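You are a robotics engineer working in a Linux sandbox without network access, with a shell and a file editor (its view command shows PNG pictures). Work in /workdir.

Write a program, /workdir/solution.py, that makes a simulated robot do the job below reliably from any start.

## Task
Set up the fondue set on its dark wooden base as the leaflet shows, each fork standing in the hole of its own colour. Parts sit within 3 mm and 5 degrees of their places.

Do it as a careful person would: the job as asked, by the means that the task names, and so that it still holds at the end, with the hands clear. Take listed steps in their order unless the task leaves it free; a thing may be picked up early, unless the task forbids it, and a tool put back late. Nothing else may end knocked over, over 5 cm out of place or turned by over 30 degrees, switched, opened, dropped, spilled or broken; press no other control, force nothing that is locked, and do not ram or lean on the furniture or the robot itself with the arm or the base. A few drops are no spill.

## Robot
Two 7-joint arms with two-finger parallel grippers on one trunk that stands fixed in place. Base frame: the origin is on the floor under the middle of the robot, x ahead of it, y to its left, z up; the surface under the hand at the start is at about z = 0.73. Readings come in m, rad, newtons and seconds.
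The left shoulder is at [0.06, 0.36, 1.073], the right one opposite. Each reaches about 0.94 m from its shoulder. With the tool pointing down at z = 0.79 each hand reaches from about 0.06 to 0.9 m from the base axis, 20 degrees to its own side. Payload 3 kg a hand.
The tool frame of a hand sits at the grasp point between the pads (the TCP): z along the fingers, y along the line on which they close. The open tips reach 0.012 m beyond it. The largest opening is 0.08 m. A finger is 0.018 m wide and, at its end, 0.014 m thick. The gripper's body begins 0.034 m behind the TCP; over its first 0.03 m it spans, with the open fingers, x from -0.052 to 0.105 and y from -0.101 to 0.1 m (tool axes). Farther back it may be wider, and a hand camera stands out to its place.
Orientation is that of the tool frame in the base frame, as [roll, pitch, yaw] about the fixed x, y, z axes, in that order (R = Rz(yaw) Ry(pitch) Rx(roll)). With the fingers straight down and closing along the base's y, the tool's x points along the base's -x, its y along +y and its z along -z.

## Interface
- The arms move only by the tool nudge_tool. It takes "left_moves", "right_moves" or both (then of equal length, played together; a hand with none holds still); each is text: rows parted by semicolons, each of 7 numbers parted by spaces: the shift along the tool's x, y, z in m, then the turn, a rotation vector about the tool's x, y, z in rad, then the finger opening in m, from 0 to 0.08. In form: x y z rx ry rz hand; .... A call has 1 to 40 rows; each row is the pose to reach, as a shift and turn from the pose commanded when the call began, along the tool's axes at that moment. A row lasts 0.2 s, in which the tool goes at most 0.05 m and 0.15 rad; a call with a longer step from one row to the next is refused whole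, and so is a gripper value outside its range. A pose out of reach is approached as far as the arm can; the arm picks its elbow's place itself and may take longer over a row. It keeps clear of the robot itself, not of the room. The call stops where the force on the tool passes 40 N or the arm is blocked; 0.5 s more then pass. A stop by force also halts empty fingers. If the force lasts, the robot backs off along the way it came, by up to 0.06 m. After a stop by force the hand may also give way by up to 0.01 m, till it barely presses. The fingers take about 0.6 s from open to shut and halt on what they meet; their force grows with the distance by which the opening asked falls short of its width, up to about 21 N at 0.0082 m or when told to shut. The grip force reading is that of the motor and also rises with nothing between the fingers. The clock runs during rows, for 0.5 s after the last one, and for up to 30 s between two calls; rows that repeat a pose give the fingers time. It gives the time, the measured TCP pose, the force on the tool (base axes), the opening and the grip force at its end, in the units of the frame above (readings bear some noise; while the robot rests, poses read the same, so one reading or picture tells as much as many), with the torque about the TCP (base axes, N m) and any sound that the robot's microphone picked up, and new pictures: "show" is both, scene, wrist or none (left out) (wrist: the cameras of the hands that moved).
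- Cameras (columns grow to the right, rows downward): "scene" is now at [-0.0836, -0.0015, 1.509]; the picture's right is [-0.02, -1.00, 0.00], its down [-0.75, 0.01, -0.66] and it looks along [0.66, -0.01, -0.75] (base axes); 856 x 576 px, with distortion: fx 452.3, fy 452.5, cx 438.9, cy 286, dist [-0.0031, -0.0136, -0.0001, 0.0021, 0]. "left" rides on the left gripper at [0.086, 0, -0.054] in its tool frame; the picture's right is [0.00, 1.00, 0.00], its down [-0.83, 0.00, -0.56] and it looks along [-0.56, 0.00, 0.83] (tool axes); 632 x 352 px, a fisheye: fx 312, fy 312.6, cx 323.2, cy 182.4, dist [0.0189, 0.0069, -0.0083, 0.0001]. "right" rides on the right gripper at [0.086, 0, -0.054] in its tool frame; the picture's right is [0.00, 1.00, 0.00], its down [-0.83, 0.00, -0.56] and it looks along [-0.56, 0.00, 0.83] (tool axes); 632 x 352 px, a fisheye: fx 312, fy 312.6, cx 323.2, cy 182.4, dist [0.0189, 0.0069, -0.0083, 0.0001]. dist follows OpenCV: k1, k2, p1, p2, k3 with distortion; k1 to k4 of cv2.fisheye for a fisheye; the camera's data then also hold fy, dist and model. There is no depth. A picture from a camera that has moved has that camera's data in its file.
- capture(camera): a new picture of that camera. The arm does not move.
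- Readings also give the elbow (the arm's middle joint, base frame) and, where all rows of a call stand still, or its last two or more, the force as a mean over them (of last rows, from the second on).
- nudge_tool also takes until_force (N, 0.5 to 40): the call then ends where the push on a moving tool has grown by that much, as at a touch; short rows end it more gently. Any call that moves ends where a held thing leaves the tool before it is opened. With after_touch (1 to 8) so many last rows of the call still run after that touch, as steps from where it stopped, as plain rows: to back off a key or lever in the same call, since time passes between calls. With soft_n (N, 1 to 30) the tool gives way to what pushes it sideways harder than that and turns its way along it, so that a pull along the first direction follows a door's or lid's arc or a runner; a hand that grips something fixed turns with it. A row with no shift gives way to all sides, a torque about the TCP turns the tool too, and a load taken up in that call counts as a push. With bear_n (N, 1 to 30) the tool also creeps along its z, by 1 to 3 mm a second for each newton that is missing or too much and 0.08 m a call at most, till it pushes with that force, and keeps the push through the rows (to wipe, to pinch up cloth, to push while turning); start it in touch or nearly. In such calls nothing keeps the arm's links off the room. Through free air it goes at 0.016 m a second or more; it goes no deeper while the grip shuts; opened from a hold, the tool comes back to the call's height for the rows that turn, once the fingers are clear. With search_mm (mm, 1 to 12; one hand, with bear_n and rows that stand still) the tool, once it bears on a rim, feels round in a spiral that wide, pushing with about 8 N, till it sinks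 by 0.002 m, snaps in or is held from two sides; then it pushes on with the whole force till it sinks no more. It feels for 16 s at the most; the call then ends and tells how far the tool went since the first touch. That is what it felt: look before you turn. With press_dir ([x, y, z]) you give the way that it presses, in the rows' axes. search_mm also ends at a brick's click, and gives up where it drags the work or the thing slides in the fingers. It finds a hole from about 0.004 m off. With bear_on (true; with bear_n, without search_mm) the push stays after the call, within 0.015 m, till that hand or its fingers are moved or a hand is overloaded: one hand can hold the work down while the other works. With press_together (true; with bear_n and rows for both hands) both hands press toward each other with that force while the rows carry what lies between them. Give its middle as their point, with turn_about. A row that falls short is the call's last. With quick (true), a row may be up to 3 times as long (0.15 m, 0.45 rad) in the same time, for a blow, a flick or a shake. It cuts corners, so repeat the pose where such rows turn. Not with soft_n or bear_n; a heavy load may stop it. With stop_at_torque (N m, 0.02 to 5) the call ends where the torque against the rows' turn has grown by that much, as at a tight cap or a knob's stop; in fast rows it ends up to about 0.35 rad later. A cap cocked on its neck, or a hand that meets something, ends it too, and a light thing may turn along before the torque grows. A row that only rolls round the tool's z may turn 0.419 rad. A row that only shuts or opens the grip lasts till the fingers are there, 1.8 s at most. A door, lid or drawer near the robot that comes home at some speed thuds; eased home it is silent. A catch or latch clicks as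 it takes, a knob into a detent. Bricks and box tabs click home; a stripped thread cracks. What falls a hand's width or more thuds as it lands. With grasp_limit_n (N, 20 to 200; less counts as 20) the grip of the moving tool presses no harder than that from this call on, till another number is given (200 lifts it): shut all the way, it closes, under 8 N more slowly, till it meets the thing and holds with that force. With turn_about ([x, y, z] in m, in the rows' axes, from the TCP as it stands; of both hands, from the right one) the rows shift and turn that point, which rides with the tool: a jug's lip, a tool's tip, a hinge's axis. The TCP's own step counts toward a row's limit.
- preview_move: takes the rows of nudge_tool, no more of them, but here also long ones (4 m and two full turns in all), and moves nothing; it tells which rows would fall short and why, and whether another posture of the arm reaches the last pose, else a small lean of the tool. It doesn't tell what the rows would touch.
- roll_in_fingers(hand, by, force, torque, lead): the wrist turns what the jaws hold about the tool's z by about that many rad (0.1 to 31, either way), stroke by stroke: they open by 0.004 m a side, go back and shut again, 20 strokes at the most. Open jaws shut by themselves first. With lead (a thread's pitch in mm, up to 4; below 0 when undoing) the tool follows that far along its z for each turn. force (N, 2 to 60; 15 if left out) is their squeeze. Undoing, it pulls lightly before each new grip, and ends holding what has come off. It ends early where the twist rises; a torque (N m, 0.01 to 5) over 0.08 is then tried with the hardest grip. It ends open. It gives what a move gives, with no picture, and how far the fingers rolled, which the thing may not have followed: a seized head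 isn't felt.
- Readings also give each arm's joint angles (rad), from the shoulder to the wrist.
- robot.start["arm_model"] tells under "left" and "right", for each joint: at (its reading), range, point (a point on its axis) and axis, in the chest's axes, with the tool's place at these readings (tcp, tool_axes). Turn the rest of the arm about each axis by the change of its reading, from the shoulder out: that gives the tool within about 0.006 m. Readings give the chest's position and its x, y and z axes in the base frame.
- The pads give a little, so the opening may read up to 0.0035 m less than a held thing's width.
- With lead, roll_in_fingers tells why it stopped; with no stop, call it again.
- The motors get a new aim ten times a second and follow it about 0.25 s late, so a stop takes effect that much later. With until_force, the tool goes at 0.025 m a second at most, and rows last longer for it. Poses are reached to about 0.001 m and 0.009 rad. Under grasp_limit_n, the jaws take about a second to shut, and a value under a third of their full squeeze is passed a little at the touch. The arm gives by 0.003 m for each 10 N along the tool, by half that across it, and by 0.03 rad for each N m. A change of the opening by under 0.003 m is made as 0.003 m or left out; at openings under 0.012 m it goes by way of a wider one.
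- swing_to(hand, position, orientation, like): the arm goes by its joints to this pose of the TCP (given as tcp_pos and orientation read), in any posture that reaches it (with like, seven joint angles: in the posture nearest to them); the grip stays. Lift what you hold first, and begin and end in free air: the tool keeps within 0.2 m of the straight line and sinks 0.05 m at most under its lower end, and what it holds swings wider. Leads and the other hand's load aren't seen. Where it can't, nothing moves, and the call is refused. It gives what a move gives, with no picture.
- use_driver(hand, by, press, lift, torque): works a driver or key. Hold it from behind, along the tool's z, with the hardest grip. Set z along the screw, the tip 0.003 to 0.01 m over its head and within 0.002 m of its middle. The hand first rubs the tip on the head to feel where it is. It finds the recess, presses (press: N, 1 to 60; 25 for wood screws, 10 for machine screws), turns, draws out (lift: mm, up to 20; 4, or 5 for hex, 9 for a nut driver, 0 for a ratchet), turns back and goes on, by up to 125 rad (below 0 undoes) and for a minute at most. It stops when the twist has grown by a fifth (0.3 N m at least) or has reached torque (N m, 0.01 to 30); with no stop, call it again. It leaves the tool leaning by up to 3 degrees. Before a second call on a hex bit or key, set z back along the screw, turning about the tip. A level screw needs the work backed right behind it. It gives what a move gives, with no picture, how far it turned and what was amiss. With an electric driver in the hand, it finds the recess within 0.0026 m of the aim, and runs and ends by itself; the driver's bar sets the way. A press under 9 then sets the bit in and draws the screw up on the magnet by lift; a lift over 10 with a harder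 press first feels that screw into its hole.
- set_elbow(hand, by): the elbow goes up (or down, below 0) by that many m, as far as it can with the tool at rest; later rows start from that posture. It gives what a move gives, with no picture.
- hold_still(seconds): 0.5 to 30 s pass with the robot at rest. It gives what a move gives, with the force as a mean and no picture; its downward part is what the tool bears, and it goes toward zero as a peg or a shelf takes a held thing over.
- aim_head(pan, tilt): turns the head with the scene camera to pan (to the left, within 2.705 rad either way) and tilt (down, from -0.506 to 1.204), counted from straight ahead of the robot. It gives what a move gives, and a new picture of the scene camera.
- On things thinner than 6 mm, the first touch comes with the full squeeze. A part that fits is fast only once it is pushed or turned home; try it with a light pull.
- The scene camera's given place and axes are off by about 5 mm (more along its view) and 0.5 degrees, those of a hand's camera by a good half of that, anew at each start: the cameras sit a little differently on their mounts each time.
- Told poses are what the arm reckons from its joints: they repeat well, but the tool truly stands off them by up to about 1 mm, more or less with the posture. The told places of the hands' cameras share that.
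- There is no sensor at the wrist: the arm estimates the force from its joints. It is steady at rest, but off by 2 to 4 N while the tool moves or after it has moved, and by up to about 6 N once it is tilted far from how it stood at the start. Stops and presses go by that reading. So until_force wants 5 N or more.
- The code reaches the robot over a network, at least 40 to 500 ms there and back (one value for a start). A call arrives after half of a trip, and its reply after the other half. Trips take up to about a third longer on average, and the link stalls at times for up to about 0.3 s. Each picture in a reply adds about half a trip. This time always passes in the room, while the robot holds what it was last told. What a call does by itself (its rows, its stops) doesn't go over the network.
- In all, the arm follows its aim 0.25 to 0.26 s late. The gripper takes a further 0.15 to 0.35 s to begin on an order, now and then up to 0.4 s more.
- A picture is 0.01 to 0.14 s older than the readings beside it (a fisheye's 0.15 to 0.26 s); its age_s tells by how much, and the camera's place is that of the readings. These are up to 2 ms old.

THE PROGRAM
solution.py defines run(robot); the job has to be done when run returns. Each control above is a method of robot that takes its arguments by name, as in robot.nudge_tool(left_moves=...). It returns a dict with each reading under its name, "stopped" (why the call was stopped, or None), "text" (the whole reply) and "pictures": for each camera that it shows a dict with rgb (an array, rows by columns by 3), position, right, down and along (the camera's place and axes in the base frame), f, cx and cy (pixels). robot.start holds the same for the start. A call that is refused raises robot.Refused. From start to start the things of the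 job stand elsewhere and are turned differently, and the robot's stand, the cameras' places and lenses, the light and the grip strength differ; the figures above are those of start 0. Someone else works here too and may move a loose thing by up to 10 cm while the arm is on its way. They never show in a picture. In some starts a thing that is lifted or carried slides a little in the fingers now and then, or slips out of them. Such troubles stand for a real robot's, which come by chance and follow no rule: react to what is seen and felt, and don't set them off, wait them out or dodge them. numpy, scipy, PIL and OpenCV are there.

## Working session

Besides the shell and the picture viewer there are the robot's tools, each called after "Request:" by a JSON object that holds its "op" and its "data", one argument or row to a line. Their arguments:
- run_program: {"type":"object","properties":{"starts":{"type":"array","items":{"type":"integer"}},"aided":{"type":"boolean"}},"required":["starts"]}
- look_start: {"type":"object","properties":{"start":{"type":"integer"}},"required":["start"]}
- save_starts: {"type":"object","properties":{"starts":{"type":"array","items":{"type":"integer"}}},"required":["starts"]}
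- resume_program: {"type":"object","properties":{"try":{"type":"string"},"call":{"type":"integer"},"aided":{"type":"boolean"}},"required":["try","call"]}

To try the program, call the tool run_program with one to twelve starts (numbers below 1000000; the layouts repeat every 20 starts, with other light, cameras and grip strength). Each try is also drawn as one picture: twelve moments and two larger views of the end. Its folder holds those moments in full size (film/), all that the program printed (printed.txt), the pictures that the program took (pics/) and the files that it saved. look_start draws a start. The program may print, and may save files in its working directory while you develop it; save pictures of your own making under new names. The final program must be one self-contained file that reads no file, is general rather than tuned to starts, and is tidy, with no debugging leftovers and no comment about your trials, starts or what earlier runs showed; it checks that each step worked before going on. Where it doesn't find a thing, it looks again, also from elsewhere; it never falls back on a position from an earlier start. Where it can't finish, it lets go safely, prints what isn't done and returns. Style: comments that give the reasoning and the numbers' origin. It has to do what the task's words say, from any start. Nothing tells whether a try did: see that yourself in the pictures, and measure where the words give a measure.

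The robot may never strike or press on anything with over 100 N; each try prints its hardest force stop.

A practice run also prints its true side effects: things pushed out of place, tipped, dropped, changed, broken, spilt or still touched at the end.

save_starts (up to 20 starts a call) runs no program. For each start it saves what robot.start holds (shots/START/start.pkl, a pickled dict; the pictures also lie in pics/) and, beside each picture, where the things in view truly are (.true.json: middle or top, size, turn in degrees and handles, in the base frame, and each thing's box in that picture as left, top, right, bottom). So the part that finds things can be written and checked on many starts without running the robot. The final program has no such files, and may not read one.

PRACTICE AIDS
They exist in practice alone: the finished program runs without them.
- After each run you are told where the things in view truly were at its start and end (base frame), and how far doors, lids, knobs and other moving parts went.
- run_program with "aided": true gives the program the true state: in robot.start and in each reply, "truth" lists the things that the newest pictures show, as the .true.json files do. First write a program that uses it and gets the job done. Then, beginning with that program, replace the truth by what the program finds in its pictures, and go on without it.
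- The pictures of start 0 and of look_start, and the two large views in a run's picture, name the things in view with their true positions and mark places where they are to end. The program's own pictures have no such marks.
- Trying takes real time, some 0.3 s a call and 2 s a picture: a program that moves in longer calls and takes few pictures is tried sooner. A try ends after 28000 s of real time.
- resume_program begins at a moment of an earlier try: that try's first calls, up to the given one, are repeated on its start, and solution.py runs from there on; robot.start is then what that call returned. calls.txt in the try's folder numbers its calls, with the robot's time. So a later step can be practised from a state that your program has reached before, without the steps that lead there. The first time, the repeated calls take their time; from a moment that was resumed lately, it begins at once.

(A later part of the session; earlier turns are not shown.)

```bash
cd /workdir && cat src/60_job.py
```

```text
# ---------------------------------------------------------------------------------------------
# The job
# ---------------------------------------------------------------------------------------------

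PARK = np.array([0.42, 0.62, 1.12])     # beside the head camera's picture, and over everything
PARK_JOINTS = [-0.6, -0.4, 0.0, 2.3, 0.0, 1.0, 0.0]     # facing there, with no roll in the arm
HEAD_AIMS = ((0.0, 0.85), (0.45, 0.85), (-0.45, 0.85), (0.0, 0.6), (0.0, 1.1))      # pan, tilt
# Spots on and round the board, a little closer together than a hand camera sees from 0.3 m.
LOOKOUTS = grid((0.5, 0.25), (0.25, 0.25), (0, 1)).reshape(-1, 3) + (0, 0.1, 0)
ATTEMPTS = 8
LEAST_SCORE = 0.15              # a grip with less of the ample room is worth moving forks for
# How a part may hang off its last known pose, about the TCP, with y along the line on which the
# pads close and z along the part: gripped as it was seen, gripped after a mishap, or after
# sliding down and swinging.
IN_FINGERS = (0.0025, 0.001, 0.0, 0.025, 0.05, 0.03)
ASKEW = (0.005, 0.001, 0.0, 0.025, 0.08, 0.03)
SLID = (0.002, 0.001, 0.003, 0.025, 0.08, 0.03)
SLIDE_ROOM = 0.03               # about the pads' length: the most that a part can slide and stay


class Job:
    def __init__(self, robot):
        self.robot = robot
        self.arms = [Arm(robot, side) for side in ("left", "right")]
        self.table = None
        self.head_error = Pose()
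        self.base_seen_by = None
        self.steps = []

    # Getting about

    def park(self, arm):
        side = -arm.mirror
        goal = Pose(PARK * (1, side, 1), tool_turn(0.6 * side))
        if np.linalg.norm(arm.pose.p - goal.p) > 0.03:
            # Until the table has been seen, all is taken as full up to the parking height.
            heights = self.table.heights() if self.table else HeightMap(PARK[2] - 0.03)
            arm.run(plan_route(arm, heights, goal))
            arm.straighten(PARK_JOINTS)

    def other(self, arm):
        return self.arms[arm is self.arms[0]]

    def travel(self, arm, goal, part=None):
        """Takes a hand, with the part that it holds, to `goal` and gives its view there."""
        self.park(self.other(arm))
        if arm.twisted and not part:
            self.park(arm)
        arm.raise_elbow()
        # The part is given room to slide down on the way.
        load = part and part.in_hand(part.skin) - (SLIDE_ROOM - AMPLE_UNDER_WAY[1]) * arm.pose.R[2]
        return arm.follow(plan_route(arm, self.table.heights(), goal, load))

    # Looking

    def head_view(self, aim=None):
        for arm in self.arms:
            self.park(arm)
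        if aim:
            self.robot.aim_head(pan=aim[0], tilt=aim[1])
            self.robot.hold_still(seconds=0.5)
        view = View(self.robot.capture(camera="scene")["pictures"]["scene"])
        view.pose = view.pose @ self.head_error
        return view

    def hand_view(self, place, distance, arms=None, slant=0.6, facing=0 * Z):
        """A hand camera's view of a place in the base's frame; an upright hand's slant is 0.6."""
        heights, place = self.table.heights(), self.table.base(place)
        return self.travel(*plan_viewpoint(arms or self.arms, heights, place, distance, slant, facing))

    def survey(self):
        """Finds the base and all parts, turning the head if the base doesn't show."""
        for arm in self.arms:
            arm.calibrate()
            self.park(arm)
            arm.calibrate()
        for aim in (None, *HEAD_AIMS):
            view = self.head_view(aim)
            fit = find_base(view)
            if fit.support > 0.52 and self.take_stock(view, fit.pose):
                return
        raise Trouble("the base was not found")

    def take_stock(self, view, base):
        """Notes what the head camera shows; tells whether a close look confirms the base."""
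        table = self.table = Table(base, find_leaflet(view, base))
        # The racks are fixed to the board. Each rod is looked at before it is taken.
        table.parts = [Leg(Pose(slot)) for slot in LEG_SLOTS] + [Fork(Pose(slot)) for slot in FORK_SLOTS]
        for kind in (Crown, Ring, Collar, Pot, Cup):
            table.parts.append(kind())
            table.find(view, table.parts[-1])
        table.note_clutter(view)
        close = self.hand_view(BLOCK_TOP * Z, 0.25).behind(table.screens(FIXTURES))
        fit = search([close], base_marks, Guess(base, BASE_FROM_AFAR))
        if fit.support > 0.5:
            self.head_error = view.pose.inv() @ fit.pose @ base.inv() @ view.pose
            table.base = fit.pose
        return fit.support > 0.5

    def refit_base(self, view):
        """Sets the base where this view shows it. What is then measured against it in the same
        view is free of the errors of that arm and camera."""
        table = self.table
        guess = Guess(upright(table.base.p, table.base.yaw), BASE_FROM_NEAR)
        fit = search([view.behind(table.screens(FIXTURES))], base_marks, guess)
        if fit.support > 0.5 and fit.in_view > 0.08:
            table.base, self.base_seen_by = fit.pose, view.arm

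    def inspect(self, view, part, anywhere=True):
        """Measures a part in a close view, where it should be or else anywhere; tells whether
        it is there."""
        table = self.table
        if part.seat and np.linalg.norm(part.pose.p - part.seat.p) < 0.02:
            self.refit_base(view)
        return table.note(part, table.measure(view, part, part.pose)) or anywhere and table.find(view, part)

    def confirm(self, part):
        """Takes a close look at a part seen from afar, where one thing can pass for another. One
        picture tells a thin thing's distance poorly, so a lying rod is seen from both sides."""
        part.lost = True                        # so the hand keeps well above it
        across = unit(np.cross(Z, (self.table.base @ part.pose).axis)) * part.lies
        first = self.hand_view(part.pose(part.middle), 0.25, facing=across)
        if self.inspect(first, part) and part.lies:
            second = self.hand_view(part.pose(part.middle), 0.25, [first.arm], facing=-across)
            self.table.locate(part, first, second)
        return not part.lost

    def seek(self, part):
        """Looks for a lost part where it was last, from the head, and then all round there,
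        straight down so as to see into the gaps between things."""
        last = part.pose(part.middle) if part.pose else np.mean(BOARD, 0)
        spots = sorted(LOOKOUTS, key=lambda spot: np.linalg.norm(spot - last))
        looks = [partial(self.hand_view, last, 0.3), self.head_view]
        looks += [partial(self.hand_view, spot, 0.3, slant=0) for spot in (last, *spots)]
        decoys = []
        for look in looks:
            with suppress(Trouble):
                if self.table.find(look(), part, decoys):
                    decoys.append(self.table.base(part.pose(part.middle)))
                    if self.confirm(part):
                        return
        part.tries += ATTEMPTS // 2
        raise Trouble(f"the {part.name} was not found")

    def review(self, parts):
        """Measures again parts that were in their seats, in as few views as will show them."""
        while parts:
            view = self.hand_view(parts[0].pose(parts[0].middle), 0.3)
            parts = [part for part in parts if not self.inspect(view, part, anywhere=False)
                     and part is not parts[0]]

    def assign_forks(self):
        """Gives each fork the hole whose paint is nearest to its handle's hue."""
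        table, forks = self.table, self.table.of(Fork)
        view = self.hand_view(FORK_SLOTS.mean(0) + 0.06 * Z, 0.3)
        for fork in forks:
            for distance in (None, 0.2, 0.25):
                if distance:
                    view = self.hand_view(fork.pose(0.06 * Z), distance)
                fit = table.measure(view, fork, fork.pose)
                if table.note(fork, fit):
                    fork.tint = tint_of(fork.colour_in(view.behind(table.screens(fork)), fit.pose))
                    break
        view = self.hand_view(BLOCK_TOP * Z, 0.25)
        self.refit_base(view)
        paints = []
        for hole in FORK_HOLES:
            ring = ring_points(0.0095, BLOCK_TOP, 24, hole)
            colours = view.behind(table.screens()).colours(table.base(ring))
            if len(colours) < 8:
                colours = self.hand_view(hole, 0.2).colours(table.base(ring))
            paints.append(tint_of(np.median(colours, 0)))
        hues = unit([np.zeros(3) if fork.lost else fork.tint for fork in forks])
        for fork, hole in zip(forks, linear_sum_assignment(hues @ unit(paints).T, maximize=True)[1]):
            fork.seat = Pose(FORK_HOLES[hole] - fork.sink * Z)
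            if fork.lost:                       # it will be sought by the colour that is left over
                fork.tint = paints[hole]

    # Handling

    def plan_onward(self, sources, heights):
        """The transfer of a part toward its seat by one of these sets of grips. A rod may be stood
        in a rack or beside its seat on the way, for another grip to take it on."""
        table, part = self.table, sources[0].part
        stages = [table.base @ pose for pose in table.vacant(part)
                  if pose.p[2] < DECK / 4 or abs(pose.p[0] - part.seat.p[0]) < 0.001]
        return plan_transfer(sources, self.arms, heights, table.base @ part.aim, stages)

    def plan(self, part, without=(), over=None):
        """How to take a part from where it is: as if the parts `without` were not there, or with
        the arm that is `over` it."""
        heights, poses = self.table.heights(part, *without), part.readings(self.table.base @ part.pose)
        arms, at_hand = [over] if over else self.arms, bool(over)
        plans = [self.plan_onward([Grips(arm, heights, part, pose, part.askew, at_hand=at_hand)
                                   for arm in arms for pose in poses], heights)]
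        if part.lies:
            # Its turn about its axis doesn't matter to a side grip, so two readings will do.
            meetings = {arm: held_up(arm, part) for arm in arms}
            plans.append(plan_sideways(heights, part, poses[:2], meetings, True, at_hand))
            # Where it lies too awkwardly to be handed over, it is first laid in the open.
            places = max(plan.score for plan in plans) < LEAST_SCORE and self.table.open_places(part)
            if places:
                targets = dict.fromkeys(arms, places)
                plans.append(plan_sideways(heights, part, poses[:1], targets, False, at_hand))
        return max(plans, key=lambda plan: plan.merit)

    def stand(self, fork, socket):
        """Takes a fork to a socket other than its seat."""
        seat, fork.seat = fork.seat, socket
        try:
            self.assemble([fork])
        finally:
            fork.seat, fork.tries, fork.allowed = seat, 0, AIMED_MISFIT

    def make_room(self, part):
        """Where the tall forks keep the hand from a loose part, stands the nearest ones elsewhere
        for a while. Tells whether it did."""
        table = self.table
        if isinstance(part, Rod) and not part.fallen:
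            return False
        forks = sorted((fork for fork in table.of(Fork) if not fork.fallen and not fork.lost),
                       key=lambda fork: np.linalg.norm(fork.pose.p - part.pose.p))[:3]
        count = next((n for n in range(1, len(forks) + 1) if self.plan(part, forks[:n]).score > 0.3), 0)
        for fork in forks[:count]:
            # Not in its own hole, as that step comes later; and far from the part, yet near by.
            sockets = [pose for pose in table.vacant(fork) if np.linalg.norm(pose.p - part.pose.p) > 0.2
                       and all(np.linalg.norm(pose.p - own.seat.p) > 0.01 for own in (fork, part))]
            if not sockets:
                return False
            part.displaced.append((fork, Pose(fork.socket_at(fork.pose).p)))
            self.stand(fork, max(sockets, key=lambda pose: np.linalg.norm(pose.p - part.pose.p)
                                 - 0.9 * np.linalg.norm(pose.p - fork.pose.p)))
        return count > 0

    def approach(self, part):
        """Brings a hand over a part, where the close view confirms the planned grip."""
        missed_at = None
        for _ in range(6):
            if part.lies and not part.located and not part.lost:
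                self.confirm(part)
            if part.lost:
                self.seek(part)
            plan = self.plan(part)
            if plan.score < LEAST_SCORE and self.make_room(part):
                continue
            if plan.score <= 0:
                part.lost = True
                raise Trouble(f"no grip on the {part.name} has room and reach")
            arm = plan.arm
            if isinstance(part, Collar) and arm is not self.base_seen_by:
                # In the hand it will hide the base, so this arm measures that beforehand.
                self.refit_base(self.hand_view(0.1 * Z, 0.3, [arm]))
            arm.set_opening(plan.opening)
            view = self.travel(arm, plan.way_in[0])
            # Found again just where this view had missed it, it has not moved: the view is at fault.
            if missed_at and np.linalg.norm(missed_at(part.middle) - part.pose(part.middle)) < 0.003:
                return plan
            seen = self.inspect(view, part, anywhere=not part.fallen)
            missed_at = None if seen else part.pose
            # Each look shifts things a little, so a grip at hand need not be the very best.
            if seen and (part.located or not part.lies):
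                nearby = self.plan(part, over=arm)
                if nearby.score > 0.8 * min(plan.score, 0.4):
                    return nearby
        raise Trouble(f"the {part.name} is not where it seemed to be")

    def grasp(self, plan):
        """Goes into the planned grip and shuts the fingers. A side grip has little of the pads
        on the rod, so it feels for the surface under it."""
        arm, part = plan.arm, plan.part
        way = [arm.pose, *plan.way_in, plan.tool.shifted(-0.004 * plan.sideways * Z)]
        arm.set_opening(plan.opening)
        if arm.run(straight(way, 0.004), until_force=8):
            if np.linalg.norm(arm.pose.p - plan.tool.p) > 0.006 * plan.sideways:
                raise Trouble(f"the fingers met something on the way to the {part.name}")
            arm.glide(arm.pose.shifted(0.001 * Z))
        arm.set_opening(0.0)
        if not arm.holds(part):
            raise Trouble(f"the fingers closed on {arm.width * 1000:.1f} mm, not on the {part.name}")
        # Wherever the hand has come to stand, the pads bring the part to their middle.
        aside = arm.pose.R[:, 1] * (arm.pose.R[:, 1] @ (arm.pose.p - plan.tool.p))
        part.pose = None
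        part.gripped = part.in_hand = arm.pose.inv() @ plan.source.shifted(aside)

    def lift(self, plan):
        """Lifts a part clear and makes sure that it hangs well."""
        arm, part = plan.arm, plan.part
        arm.glide(arm.pose.shifted((part.sink + SLIDE_ROOM) * Z), 0.008, show=True)
        self.see_held(arm, arm.view(), part)
        if np.linalg.norm(part.in_hand.inv().p - part.gripped.inv().p) > 0.008:
            raise Trouble(f"the {part.name} has slid too far in the fingers to be carried")

    def hand_over(self, plan):
        """Holds a rod up for the other hand, which takes it by its top. Gives the transfer by
        which that hand goes on."""
        table, rod, giver, taker = self.table, plan.part, plan.arm, self.other(plan.arm)
        self.see_held(giver, self.travel(giver, plan.target @ rod.in_hand.inv(), rod), rod)
        pose, hand = giver.pose @ rod.in_hand, [(giver.pose, HAND), (giver.pose, fingers(giver.width))]
        surface = np.concatenate([place(solid.points(FINE)) for place, solid in hand])
        for looks in range(4):
            heights = table.heights()
            plan = self.plan_onward([Grips(taker, heights, rod, reading, askew=True).avoid(surface)
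                                     for reading in rod.readings(pose)], heights)
            if plan.score <= 0:
                raise Trouble(f"the other hand has no grip on the {rod.name}")
            # From straight above, the camera would see it end on.
            plan.way_in = [plan.tool.shifted(STAND_OFF * pose.axis), plan.tool]
            if looks > 1 and taker.is_near(plan.way_in[0]):
                break
            taker.set_opening(plan.opening)
            heights.add(np.concatenate([surface, pose(rod.surface)]))
            view = taker.follow(plan_route(taker, heights, plan.way_in[0]))
            fit = fit_rod(view.behind(hand), rod, pose, HELD_UP)
            pose = fit.pose if fit.support > 0.45 else pose
        try:
            self.grasp(plan)
            giver.set_opening(rod.opening)
        finally:
            # One of the two hands has it now; the other opens and draws back along its fingers.
            empty = taker if giver.holds(rod) else giver
            empty.set_opening(rod.opening)
            empty.glide(empty.pose.shifted(-STAND_OFF * empty.pose.axis), 0.01)
        plan.source = plan.target               # there is no way back from here
        return plan

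    def see_held(self, arm, view, part, doubt=0.0):
        """Notes where a held part truly hangs. The last pose stands unless another fits better by
        `doubt`; if the picture doesn't tell, every move toward a seat stops at a touch anyway."""
        if not arm.holds(part):
            raise Trouble(f"the {part.name} slipped out")
        # Each search starts from the grip itself, so that the errors of the looks don't add up.
        pose = arm.pose @ part.gripped
        across = unit(np.cross(arm.pose.R[:, 1], pose.axis))
        frame = Pose(arm.pose.p, np.column_stack([across, np.cross(pose.axis, across), pose.axis]))
        # It can slide till its top is at the finger tips. That is believed only where it fits
        # clearly better, as the camera looks along that way.
        can_tell = part.top_shows and part.gripped.axis[2] < -0.5
        most = (part.height - part.gripped.inv().p[2] + 0.008) * can_tell
        guesses = [(Guess(pose, ASKEW if part.askew else IN_FINGERS, frame), 0.0)] + [
            (Guess(pose.shifted(-slide * Z), SLID, frame), 0.08) for slide in np.arange(0, most, 0.007)]
        bar = rate(view, part.outline, arm.pose @ part.in_hand).merit + doubt
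        for guess, handicap in guesses:
            fit = search([view], part.outline, guess)
            if fit.merit - handicap > bar and part.shows(view, fit):
                part.in_hand, bar = arm.pose.inv() @ fit.pose, fit.merit - handicap

    def line_up(self, arm, part, target):
        """Lowers a held part to 4 mm over its place, steering by pictures that show both. Gives
        the tool pose that takes out the last bit of error."""
        for step in range(5):
            view = arm.view()
            # Close over a hole, its rim can pass for the part's lower end, which has an eighth of
            # a fork's outline; a slide or a swing puts twice as much of it out of place.
            close = self.gap(arm, part, target) < part.sink + SLIDE_ROOM / 2
            self.see_held(arm, view, part, doubt=0.15 * close)
            pose = arm.pose @ part.in_hand
            self.refit_base(view.behind([(pose, part)]))
            wanted = (self.table.base @ target).shifted((part.sink + (0.004 if step else 0.009)) * Z)
            if not part.period:
                wanted.R = swing(pose.axis, wanted.axis) @ pose.R
            # The wrist sticks and then jumps by 0.01 rad, so turns under that only add noise.
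            square = np.linalg.norm(rotvec(wanted.R.T @ pose.R)) < (0.01 if step < 2 else 0.02)
            if square:
                wanted.R = pose.R
            miss = (wanted.p - pose.p) * (1, 1, 0)
            if np.linalg.norm(miss) < 0.0015:
                wanted.p -= 0.3 * miss          # small shifts come out a third too long
            goal = wanted @ part.in_hand.inv()
            if step == 4 or step > 1 and square and np.linalg.norm(miss) < 0.0006:
                return goal
            # Always arriving from above keeps the joints' play on the same side.
            rows = straight([arm.pose, goal.shifted(0.003 * Z), goal], 0.003)
            if arm.run(rows + [goal] * 2, show=True, until_force=8):
                self.back_off(arm, part, target)
        return arm.pose

    def gap(self, arm, part, target):
        """How far a held part is over a pose in the base's frame."""
        return (arm.pose @ part.in_hand).p[2] - self.table.base(target.p)[2]

    def back_off(self, arm, part, target):
        """After a touch on the rim, which tells how much lower the part hangs than it seemed to."""
        level = self.table.base(target.p)[2] + part.sink
        part.gripped, part.in_hand = (pose.shifted((level - arm.pose(pose.p)[2]) * arm.pose.R[2])
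                                      for pose in (part.gripped, part.in_hand))
        arm.glide(arm.pose.shifted(SLIDE_ROOM * Z), 0.006, show=True)

    def lower(self, arm, part, target, hover, offset):
        """Lowers a held part from this far beside `hover` till it bears; tells whether it went in.
        Once its end is 8 mm in, the hand comes over the hole, which sets a swung rod upright."""
        way = [arm.pose] + [hover.shifted(share * offset - depth * Z) for share, depth in (
            (1, 0.0015), (1, 0.012), (0, 0.016), (0, part.sink + 0.012))]
        if not arm.run(straight(way, 0.0015), until_force=6):
            arm.glide(hover.shifted(0.01 * Z), 0.005)
            raise Trouble(f"nothing is there to bear the {part.name}")
        return self.gap(arm, part, target) < part.sink / 2

    def insert(self, arm, part, target):
        """Carries a part to a pose in the base's frame and sets it in there."""
        over = (self.table.base @ target).shifted((part.sink + SLIDE_ROOM) * Z)
        self.travel(arm, over @ part.in_hand.inv(), part)
        # What the camera can't tell well is a swing away from it, of up to 2 degrees. So a part that
        # stays on the rim is tried along the line of sight, in steps that the chamfers will bridge.
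        steps = np.arange(0.002, 0.003 + 0.035 * part.grip_height, 0.002)
        for offsets in ([0], [0, *np.outer(steps, (1, -1)).flat]):
            hover = self.line_up(arm, part, target)
            sight = unit(hover.R @ (part.in_hand.p - CAMERA_MOUNT.p) * (1, 1, 0))
            for offset in offsets:
                if offset:
                    raised = Pose((*arm.pose.p[:2], hover.p[2]), arm.pose.R)
                    arm.run(straight([arm.pose, raised, hover.shifted(offset * sight)], 0.003))
                if self.lower(arm, part, target, hover, offset * sight):
                    arm.glide(arm.pose.shifted(0.001 * Z))      # eases the push before letting go
                    # One that is held askew is set right by the next grip.
                    part.pose = spun(target, part.feel_turn(arm.width))
                    return
            self.back_off(arm, part, target)
        raise Trouble(f"the {part.name} does not go in")

    def put(self, plan, pose):
        """Takes a held part to one end of its transfer; a rod held from the side stays over it."""
        if plan.sideways:
            self.travel(plan.arm, pose.shifted(0.02 * Z) @ plan.part.in_hand.inv(), plan.part)
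        else:
            self.insert(plan.arm, plan.part, self.table.base.inv() @ pose)

    def let_go(self, arm, part, places):
        """Opens, draws back and looks where the part is: at that one of these places that it was
        over, or else under the hand. What still hangs in the fingers is first lowered till it
        bears."""
        base = self.table.base
        try:
            if arm.holds(part) and part.pose is None:
                arm.glide(arm.pose.shifted((base.p[2] - arm.pose.p[2]) * Z), 0.003, until_force=6)
        finally:
            if part.pose is None:
                pose, part.askew = base.inv() @ arm.pose @ part.in_hand, True
                part.pose = next((place for place in places if np.linalg.norm((place.p - pose.p)[:2]) < 0.02),
                                 upright(pose.p * (1, 1, 0), pose.yaw))
            part.lost = True
            arm.set_opening(part.opening)
            arm.glide(arm.pose.shifted(STAND_OFF * Z), 0.01, show=True)
        self.inspect(arm.view(), part)

    def carry(self, part):
        """One try at taking a part to its seat; a part that won't go there is put back."""
        plan = self.approach(part)
        if part.misfit < part.allowed:
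            return
        base = self.table.base
        places = [base.inv() @ plan.source]
        try:
            self.grasp(plan)
            self.lift(plan)
            if plan.to_hand_over:
                plan = self.hand_over(plan)
                self.lift(plan)
            places.append(base.inv() @ plan.target)
            self.put(plan, plan.target)
        except Trouble:
            if part.pose is None and plan.arm.holds(part):
                self.put(plan, plan.source)
            raise
        finally:
            self.let_go(plan.arm, part, places)

    # The leaflet's steps

    def lay_out_steps(self):
        """Gives each part its seat, and lists them in the leaflet's order."""
        table = self.table
        (cup,), (crown,), (ring,), (pot,), (collar,) = map(table.of, (Cup, Crown, Ring, Pot, Collar))
        legs = table.of(Leg)
        for part, z in ((cup, 0.0097), (crown, 0.0395), (ring, 0.0894), (pot, 0.0930), (collar, 0.1645)):
            part.seat = Pose(z * Z)
        for leg, hole in zip(legs, LEG_HOLES[::-1]):
            leg.seat = Pose(hole - leg.sink * Z)
        crown.rests_on, ring.rests_on, pot.rests_on, collar.rests_on = [cup], legs, [ring], [pot]
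        self.assign_forks()
        # Block by block; in each the far hole first, as a nearer fork would hide it from the hand.
        forks = sorted(table.of(Fork), key=lambda fork: (fork.seat.p[0], -table.base(fork.seat.p * Y)[0]))
        self.steps = [cup, crown, *legs, ring, pot, collar, *forks]

    def assemble(self, steps):
        """Works on the first of these parts that is not in its seat until there is none."""
        while True:
            part = next((part for part in steps if part.misfit > part.allowed), None)
            if part is None:
                return
            if part.tries >= ATTEMPTS:
                raise Trouble(f"the {part.name} did not get to its place")
            part.tries += 1
            try:
                self.carry(part)
            except Trouble as trouble:
                print(f"{part.name}: {trouble}")
                # The mishap may have moved what the part rests on, or one of its kind beside it.
                self.review(part.rests_on or [twin for twin in self.table.of(type(part))
                                              if twin is not part and twin.misfit < twin.allowed])
            # A third of the tolerance is kept in hand, until a part has passed or had three tries.
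            if part.misfit < part.allowed or part.tries >= 3:
                part.allowed = 1.0
            while part.displaced and part.misfit < part.allowed:
                self.stand(*part.displaced.pop())

    def work(self):
        self.survey()
        loose = [part for part in self.table.parts if not isinstance(part, Rod)]
        for part in loose:
            if not part.lost:
                self.confirm(part)
        for part in loose:
            if part.lost:
                self.seek(part)
        self.lay_out_steps()
        self.assemble(self.steps)
        # A last look at what stands in the open, and at putting right what has moved since.
        self.review(self.table.of((Collar, Fork)))
        self.assemble(self.steps)


def run(robot):
    job = Job(robot)
    try:
        job.work()
    except Trouble as trouble:
        left = [part.name for part in job.steps if part.misfit > 1] or ["all parts"]
        print(f"Not done: {trouble}. Not in place: {', '.join(left)}.")
    for arm in job.arms:
        try:
            job.park(arm)
        except Trouble as trouble:
            print(f"The {arm.side} arm did not get clear: {trouble}")
```

```bash
cd /workdir && cp -r src src_ctx11 && cat src/30_kit.py
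```

```text
# ---------------------------------------------------------------------------------------------
# The kit. Sizes were measured in close views and by touch. Each part's frame has its origin in
# the middle of its underside and z along its axis; the base's x runs along its length.
# ---------------------------------------------------------------------------------------------

DECK, BLOCK_TOP, BOARD_THICKNESS = 0.020, 0.045, 0.009
FORK_HOLES = np.array([[x, y, BLOCK_TOP] for x in (-0.127, 0.127) for y in (0.05, 0.0, -0.05)])
LEG_HOLES = np.array([0.059 * heading(a) + DECK * Z for a in np.radians([90, 210, 330])])
PAINT_RADIUS, FORK_HOLE_RADIUS, LEG_HOLE_RADIUS, RECESS_RADIUS = 0.013, 0.006, 0.0041, 0.029
# Against the wood, brass has less blue for its green, the red enamel less green for its red, and
# paper more blue for its red.
GOLD_INSIDE, RED_INSIDE, PALE_INSIDE = unit([[0, -0.6, 1], [-0.5, 1, 0.3], [0.4, 0, -1]])
FINE = 0.002                    # spacing of the points that fill the height map

# The base lies in a nest of battens on the parts board, which also bears the racks and rails.
BOARD = ((-0.42, -0.093, -BOARD_THICKNESS), (0.42, 0.217, 0.0))
BLOCKS = (((-0.145, -0.075, 0), (-0.109, 0.075, BLOCK_TOP)),
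          ((0.109, -0.075, 0), (0.145, 0.075, BLOCK_TOP)))
FORK_RACK = ((0.167, 0.139, 0), (0.413, 0.165, 0.030))
LEG_RACK = ((-0.158, 0.149, 0), (-0.032, 0.175, 0.011))
FIXTURES = Solid(boxes=[
    BOARD, *BLOCKS, FORK_RACK, LEG_RACK, ((-0.145, -0.075, 0), (0.145, 0.075, DECK)),
    ((-0.155, -0.085, 0), (0.155, 0.085, 0.006)),
    ((-0.369, -0.088, 0), (-0.361, 0.052, 0.008)), ((-0.299, -0.088, 0), (-0.291, 0.052, 0.008))])
FIXTURE_SURFACE = FIXTURES.points(FINE)
FORK_SLOTS = np.array([[0.185 + 0.042 * i, 0.152, 0.0] for i in range(6)])
LEG_SLOTS = np.array([[-0.05 - 0.045 * i, 0.162, 0.003] for i in range(3)])

BASE_MARKS = Edges.join(
    [circle(PAINT_RADIUS, BLOCK_TOP, BRIGHT_INSIDE, 24, hole) for hole in FORK_HOLES]
    + [circle(FORK_HOLE_RADIUS, BLOCK_TOP, DARK_INSIDE, 16, hole) for hole in FORK_HOLES]
    + [circle(LEG_HOLE_RADIUS, DECK, DARK_INSIDE, 16, hole) for hole in LEG_HOLES])


def base_marks(eye):
    """The paint rings and holes, which give the base's pose finely from close by."""
    return BASE_MARKS


def base_outline(eye):
    """What shows of the base and its board from afar; it tells their two ends apart."""
    return Edges.join([BASE_MARKS, box_outline(*BOARD, eye, ANY, 0.02)]
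                      + [box_outline(*block, eye, DARK_INSIDE, 0.01) for block in BLOCKS])


# The leaflet is a sheet that leans back on two ribs and a foot plate; y points to its reader.
LEAFLET_HALF, LEAFLET_DEPTH, LEAFLET_HEIGHT, LEAFLET_RIDGE = 0.21, 0.0965, 0.265, -0.0575
LEAFLET = Solid(boxes=[
    ((-LEAFLET_HALF, np.interp(z, (0, LEAFLET_HEIGHT), (-LEAFLET_DEPTH, LEAFLET_RIDGE - 0.004)), z),
     (LEAFLET_HALF, np.interp(z, (0, LEAFLET_HEIGHT), (LEAFLET_DEPTH, LEAFLET_RIDGE)),
      z + LEAFLET_HEIGHT / 20)) for z in np.arange(20) * LEAFLET_HEIGHT / 20])
LEAFLET_SURFACE = LEAFLET.points(FINE)


def leaflet_outline(eye):
    """The sheet's top and sides, and its foot (from the front) or the plate's (from behind)."""
    top, front, back = (np.array([0, y, z]) for y, z in (
        (LEAFLET_RIDGE, LEAFLET_HEIGHT), (LEAFLET_DEPTH, 0), (-LEAFLET_DEPTH, 0.002)))
    side, from_behind = LEAFLET_HALF * X, eye[1] < 0
    foot = back if from_behind else front
    pieces = [line(top - side, top + side, Z, PALE_INSIDE, 40),
              line(foot - side, foot + side, -Z, PALE_INSIDE, 40)]
    for end in (side, -side):
        pieces.append(line(top + end, front + end, end, PALE_INSIDE, 20))
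        pieces.append(line(back + end, front + end, end, PALE_INSIDE, 12 * from_behind))
    return Edges.join(pieces)


GREY = (0.6, 1.5)               # blue over red of a colourless thing in any light; wood has 0.5
AIMED_MISFIT = 0.67             # a third of the job's tolerance is kept in hand for errors of sight
UPSET = 0.12                    # three times the tilt that a socket allows a rod


class Part(Solid):
    """One part of the set: its shape, its look and how it is held. Its seat and its likeliest
    pose are in the base's frame; it has no pose while it is held or before it is first found."""

    shape = ()                  # tubes, and boxes if any
    circles = ()                # (radius, height) of those that show from afar; a rod has none
    patch = ()                  # (radius, height) of circles on which its colour is read
    blueness = (0.0, np.inf)    # the range of its blue as a share of its red
    stands_at = 0.0             # how far over the board it is laid out
    period = 0.0                # the turn after which it looks and fits the same; 0 if round
    grip_radius = 0.0           # where the TCP stands: 0 on the axis, else astride a wall
    grip_height = 0.0
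    widths = ()                 # the least and the most that the fingers read when they hold it
    opening = FULL_OPENING
    leans = (-45, 45)           # the hand's least and greatest lean on it, in degrees
    over_flange = False         # whether the finger tips stand just above a part of it
    sink = 0.0                  # how far it goes into what holds it
    sockets = ()                # for a rod, the places where it can stand
    top_shows = True            # whether a picture tells how high it is between the pads

    def __init__(self, pose=None):
        super().__init__(*self.shape)
        self.name = type(self).__name__.lower()
        self.surface, self.skin = self.points(FINE), self.points(0.008)
        self.height, self.radius = self.surface[:, 2].max(), self.tubes[:, 1].max()
        self.middle = self.height / 2 * Z
        self.patch_points = np.concatenate([ring_points(r, z, 24) for r, z in self.patch])
        self.pose, self.lost = pose, pose is None
        self.fallen = False                     # whether it is a rod that is in no socket
        self.located = False                    # whether such a rod has been seen from two sides
        self.askew = False                      # whether a mishap may have turned it unseen
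        self.gripped = self.in_hand = None      # its pose in the tool frame: at first, and now
        self.seat, self.rests_on = None, []
        self.displaced = []                     # the forks moved out of its way, with their places
        self.tries, self.allowed = 0, AIMED_MISFIT

    # Its look

    def edges(self, eye):
        """The edges of its body, for a camera at `eye`."""
        raise NotImplementedError

    def marks(self, eye):
        """Further edges, which tell how a round body is turned."""
        return []

    def unhidden(self, pieces, eye):
        edges = Edges.join(pieces)
        return edges.only(~self.hides(edges.points, eye))

    def outline(self, eye):
        return self.unhidden(self.edges(eye) + self.marks(eye), eye)

    def marks_found(self, view, pose):
        """How many points of its marks lie on edges of the picture, and how many are in sight."""
        edges, normals, _ = edges_in_sight(view, lambda eye: self.unhidden(self.marks(eye), eye), pose)
        pixels = view.project(pose(edges.points))
        found, weight = match_edges(view, pixels, normals, edges.contrast, 2)
        return np.sum(weight * (np.abs(np.sum((found - pixels) * normals, 1)) < 1.6)), len(weight)

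    def colour_in(self, view, pose):
        colours = view.colours(pose(self.patch_points))
        return np.median(colours, 0) + 1 if len(colours) else None

    def shows(self, view, fit):
        """Whether a fit is one of this part, by its edges and by its colour."""
        colour = self.colour_in(view, fit.pose)
        return fit.support > 0.45 and fit.in_view > 0.25 and (
            colour is None or self.blueness[0] < colour[2] / colour[0] < self.blueness[1])

    @property
    def lies(self):
        return self.fallen and self.pose.tilt > UPSET

    # Its grips

    def grips(self):
        """Tool poses in the part's frame; turned about the part's axis they give all others."""
        grips = []
        for lean in np.radians(np.arange(self.leans[0], self.leans[1] + 1, 7.5)):
            # A leaning finger's corner reaches lower than its tip.
            rise = (0.009 * abs(np.sin(lean)) + 0.012 * (np.cos(lean) - 1)) * self.over_flange
            grips += [Pose((0, y, self.grip_height + rise), tool_turn(0, lean))
                      for y in {self.grip_radius, -self.grip_radius}]
        return grips

    def can_grip(self, p, R, askew):
        return np.ones(p.shape[:-1], bool)

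    def readings(self, pose):
        """The poses that look the same as this one, yet call for other grips."""
        return [pose]

    def feel_turn(self, width):
        """How far it is turned from what was thought, by the width at which it is held."""
        return 0.0

    # Its seat

    @property
    def aim(self):
        """The seat, moved most of the way to where the parts under it were seen to stand."""
        offsets = [below.pose.p - below.seat.p for below in self.rests_on]
        return self.seat.shifted(0.7 * np.mean(offsets, 0) * (1, 1, 0)) if offsets else self.seat

    @property
    def misfit(self):
        """How far from its seat it was last seen, as a share of the job's 3 mm and 5 degrees."""
        if self.lost or self.pose is None or self.seat is None:
            return np.inf
        off = self.seat.inv() @ self.pose
        turn = wrap(off.yaw, self.period) if self.period else 0
        return max(np.linalg.norm(off(self.middle) - self.middle) / 0.003,
                   np.hypot(off.tilt, turn) / np.radians(5))


class Cup(Part):
    shape = ([(0.025, 0.028, 0.0, 0.036), (0.0, 0.025, 0.0, 0.003)],)
    circles = ((0.025, 0.036), (0.028, 0.036))
    patch, blueness = ((0.008, 0.0355), (0.016, 0.0355)), GREY
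    grip_height, widths, opening, sink = 0.027, (0.052, 0.059), 0.076, 0.0105

    def edges(self, eye):
        # The polished wall mirrors the wood around it; only the bright lip stands out.
        return [circle(0.025, 0.0356, DARK_INSIDE, 64), circle(0.028, 0.0349, BRIGHT_INSIDE, 64)]


class Crown(Part):
    shape = ([(0.0, 0.024, 0.0, 0.006), (0.0, 0.029, 0.006, 0.010), (0.0105, 0.0145, 0.010, 0.024)],)
    circles = ((0.029, 0.009), (0.0105, 0.024))
    patch, blueness = ((0.017, 0.010), (0.026, 0.010)), (0.0, 0.72)
    period = np.pi / 6
    grip_height, widths, opening, sink = 0.0245, (0.025, 0.032), 0.052, 0.006
    leans, over_flange = (-30, 30), True
    DOTS = Edges.join([circle(0.0025, 0.010, DARK_INSIDE, 8, 0.022 * heading(a))
                       for a in np.radians(np.arange(0, 360, 30))])

    def edges(self, eye):
        return [rim(0.0288, 0.009, 1, 1, eye, GOLD_INSIDE), rim(0.0288, 0.0067, 1, -1, eye, GOLD_INSIDE),
                circle(0.01075, 0.0235, DARK_INSIDE, 32)]

    def marks(self, eye):
        return [self.DOTS]


class Ring(Part):
    shape = ([(0.047, 0.071, 0.0, 0.009)],)
    circles = ((0.071, 0.006), (0.047, 0.006))
    patch, blueness = ((0.052, 0.009), (0.066, 0.009)), GREY
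    stands_at = 0.008
    period = 2 * np.pi / 3
    grip_radius, grip_height, widths, opening, sink = 0.059, 0.009, (0.021, 0.028), 0.044, 0.0095
    leans = (-22.5, 22.5)
    HOLES = Edges.join([circle(0.0045, 0.009, ANY, 20, hole) for hole in LEG_HOLES])

    def edges(self, eye):
        return [rim(r, z, wall, face, eye, DARK_INSIDE, count=72)
                for r, wall in ((0.071, 1), (0.047, -1))
                for z, face in ((0.0086, 1), (0.0005, -1))]

    def marks(self, eye):
        return [self.HOLES]

    def can_grip(self, p, R, askew):
        """Between the holes, so that the pins come up clear of the fingers."""
        return np.linalg.norm(p[..., None, :2] - LEG_HOLES[:, :2], axis=-1).min(-1) > 0.02


class Pot(Part):
    shape = ([(0.0712, 0.0745, 0.024, 0.079), (0.0, 0.069, 0.013, 0.024), (0.0, 0.046, 0.0, 0.013)],
             [((-0.019, 0.070, 0.058), (0.019, 0.091, 0.0652)),
              ((-0.019, -0.091, 0.058), (0.019, -0.070, 0.0652))])
    circles = ((0.071, 0.079), (0.0745, 0.079))
    patch, blueness = ((0.04, 0.079), (0.06, 0.079)), GREY
    period = np.pi
    grip_radius, grip_height, widths, opening, sink = 0.073, 0.066, (0.0008, 0.0075), 0.030, 0.0065
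    leans = (-22.5, 22.5)

    def edges(self, eye):
        return [circle(0.071, 0.0778, -RED_INSIDE, 120), fillet(0.0744, 0.0795, 1, 0.0024, eye, count=120),
                flanks(0.0744, 0.025, 0.070, eye, count=16),
                fillet(0.0744, 0.009, -1, 0.015, eye, count=120)]

    def marks(self, eye):
        # The boxes above are the handles' cores; their skins lie 1 mm further out, rounded.
        handles = Edges.join([box_outline(low - 0.001, high + 0.001, eye, ANY, 0.0015, 0.0042)
                              for low, high in self.boxes])
        return [handles.only(np.abs(handles.points[:, 1]) > 0.078)]

    def can_grip(self, p, R, askew):
        """Beside a handle, and with the camera on that side, so that it sees the handle."""
        beside = np.abs(p[..., 0])
        return (beside > 0.034) & (beside < 0.064) & (R[..., 0, 0] * p[..., 0] < 0)


class Collar(Part):
    shape = ([(0.040, 0.070, 0.0, 0.005), (0.040, 0.076, 0.005, 0.008), (0.040, 0.043, 0.008, 0.024)],)
    circles = ((0.076, 0.007), (0.040, 0.024))
    patch, blueness = ((0.055, 0.008), (0.069, 0.008)), GREY
    grip_radius, grip_height, widths, opening, sink = 0.0415, 0.0225, (0.0008, 0.0075), 0.026, 0.0065
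    leans, over_flange = (-22.5, 22.5), True

    def edges(self, eye):
        return [rim(0.076, 0.008, 1, 1, eye, count=96), rim(0.076, 0.006, 1, -1, eye, count=96),
                rim(0.043, 0.0235, 1, 1, eye, crease=ANY), circle(0.0399, 0.0235)]


class Rod(Part):
    """A part that stands only in a socket. One that has fallen is taken from the side, and the
    other hand then takes it from there as if it stood."""

    barrel = ()                 # radius, bottom and top of its thick stretch
    holds = ()                  # the heights at which it is held out to the other hand

    @property
    def barrel_middle(self):
        return np.mean(self.barrel[1:]) * Z

    def likeness(self, colours):
        """A measure that is higher on its barrel than on what is around."""
        raise NotImplementedError

    def socket_at(self, pose):
        """The pose, nearest to this one, in which it stands in a socket; None if it is in none."""
        return next((upright(socket, pose.yaw) for socket in self.sockets
                     if pose.tilt < UPSET and np.linalg.norm(socket - pose.p) < 0.01), None)

    def side_grips(self, to_hand_over):
        """Tool poses across it, which stop the finger tips 1.5 mm short of what it lies on. For
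        the other hand to take it, the camera and the hand's lean must keep away from its top."""
        holds = self.holds if to_hand_over else np.arange(0.008, self.height - 0.005, 0.02)
        grips = []
        for z, side, degrees in itertools.product(holds, (1, -1), range(45, 136, 15)):
            if not to_hand_over or degrees >= 75 and z + 0.11 < self.grip_height or (
                    degrees >= 90 and side == 1):
                lean = np.radians(degrees)
                short = 0.012 * np.sin(lean) + 0.009 * abs(np.cos(lean)) - self.barrel[0] + 0.0015
                grips.append(Pose((-side * short, 0, z), tool_turn(0, side * lean)))
        return grips


class Leg(Rod):
    shape = ([(0.0, 0.00375, 0.0, 0.087), (0.0, 0.0073, 0.008, 0.079)],)
    barrel = (0.0073, 0.008, 0.079)
    patch, blueness = ((0.0073, 0.03), (0.0073, 0.055)), GREY
    grip_height, widths, opening, sink = 0.060, (0.011, 0.018), 0.030, 0.008
    sockets = (*LEG_SLOTS, *(LEG_HOLES - sink * Z))
    holds = (0.018, 0.028)

    def edges(self, eye):
        return [flanks(0.0073, 0.010, 0.077, eye, DARK_INSIDE, 24),
                rim(0.0073, 0.008, 1, -1, eye, DARK_INSIDE, count=32),
                rim(0.0073, 0.079, 1, 1, eye, DARK_INSIDE, ANY, count=32)]

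    def likeness(self, colours):
        return -np.log(colours.mean(-1) + 10) - 2 * np.linalg.norm(tint_of(colours), axis=-1)

    def readings(self, pose):
        return [pose, pose @ Pose(self.height * Z, rot(np.pi * X))][:1 + (pose.tilt > UPSET)]


class Fork(Rod):
    shape = ([(0.0, 0.0052, 0.0, 0.088), (0.0, 0.002, 0.088, 0.165)],
             [((-0.004, -0.0004, 0.165), (0.004, 0.0004, 0.194))])
    barrel = (0.0052, 0.0, 0.088)
    patch = ((0.001, 0.045), (0.001, 0.06), (0.001, 0.075))
    period = np.pi
    grip_height, widths, opening, sink = 0.175, (0.0008, 0.012), 0.018, 0.035
    leans = (-30, 22.5)         # beyond these its lower end is behind the pads, or out of the picture
    sockets = (*FORK_SLOTS, *(FORK_HOLES - sink * Z))
    holds = (0.01, 0.025, 0.04, 0.055, 0.075, 0.11)
    STEM = Solid(shape[0])
    # The head is a Y of wire. Its two branches show well; the tines are mostly between the pads.
    BRANCHES = [Pose(0.165 * Z, rot(slant * Y)) for slant in (0.29, -0.29)]
    HEAD = (0.0081, 0.0027)     # what the fingers read across both tines, and on their flat
    tint = None                 # of its handle, once that has been seen

    def edges(self, eye):
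        # It is seen against the holes and their paint, whose rims must not pass for its own.
        contrast = ANY if self.tint is None else -unit(self.tint)
        return [flanks(0.0052, 0.003, 0.085, eye, contrast, 16),
                rim(0.0051, 0.0, 1, -1, eye, contrast, count=32),
                rim(0.0052, 0.0882, 1, 1, eye, contrast, count=32)]

    @property
    def top_shows(self):
        """The branches serve where its turn is known and the pads don't lie flat on them."""
        return not self.askew and (self.pose is not None or abs(self.gripped.R[1, 1]) < 0.5)

    def marks(self, eye):
        """Its steel: the shaft and the branches."""
        if not self.top_shows:
            return [flanks(0.002, 0.1, 0.16, eye, count=16)]
        return [flanks(0.002, 0.1, 0.16, eye, count=10)] + [
            flanks(0.0012, 0.005, 0.0095, pose.inv()(eye), count=8).placed(pose) for pose in self.BRANCHES]

    def unhidden(self, pieces, eye):
        edges = Edges.join(pieces)
        return edges.only(~self.STEM.hides(edges.points, eye))

    def likeness(self, colours):
        tints, hue = tint_of(colours), unit(self.tint)
        return np.maximum(tints @ hue - np.linalg.norm(np.cross(tints, hue), axis=-1), 0)

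    def shows(self, view, fit):
        """Its thin edges are matched by chance more often, so its colour must be in sight, unless
        it is held or just where it was known to be. The glossy handle mirrors the wood, which moves
        its hue by up to 35 degrees and takes up to a third of its tint; steel has under half."""
        if self.pose is None:
            return super().shows(view, fit)
        colour = self.colour_in(view, fit.pose)
        if fit.support < 0.55 or fit.in_view < 0.25:
            return False
        if colour is None:
            return self.tint is not None and not self.lost and fit.support > 0.8
        return self.tint is None or tint_of(colour) @ unit(self.tint) > max(
            np.cos(np.radians(42)) * np.linalg.norm(tint_of(colour)), 0.5 * np.linalg.norm(self.tint))

    def can_grip(self, p, R, askew):
        """Across both tines, which keeps it from turning; if it may be askew, by their flat, as
        the pads then turn it square, and with little lean, which gives the best view of it."""
        return (np.abs(R[..., int(askew), 1]) > 0.999) & (R[..., 2, 2] < -0.95 * askew)

    def readings(self, pose):
        return [spun(pose, turn) for turn in np.arange(6 if self.fallen else 1) * np.pi / 6]

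    def feel_turn(self, width):
        """Friction can hold the head skewed between the pads. Which way is not felt, so the two
        are tried in turn; from the width across the tines on, it is nearer to that than to flat."""
        across, flat = self.HEAD
        self.askew &= width > flat + 0.0013
        if not self.askew:
            return 0.0
        if width > across - 0.0003:
            return np.pi / 2
        return (-1) ** self.tries * (np.arcsin(width / np.hypot(across, flat)) - np.arctan2(flat, across))
```

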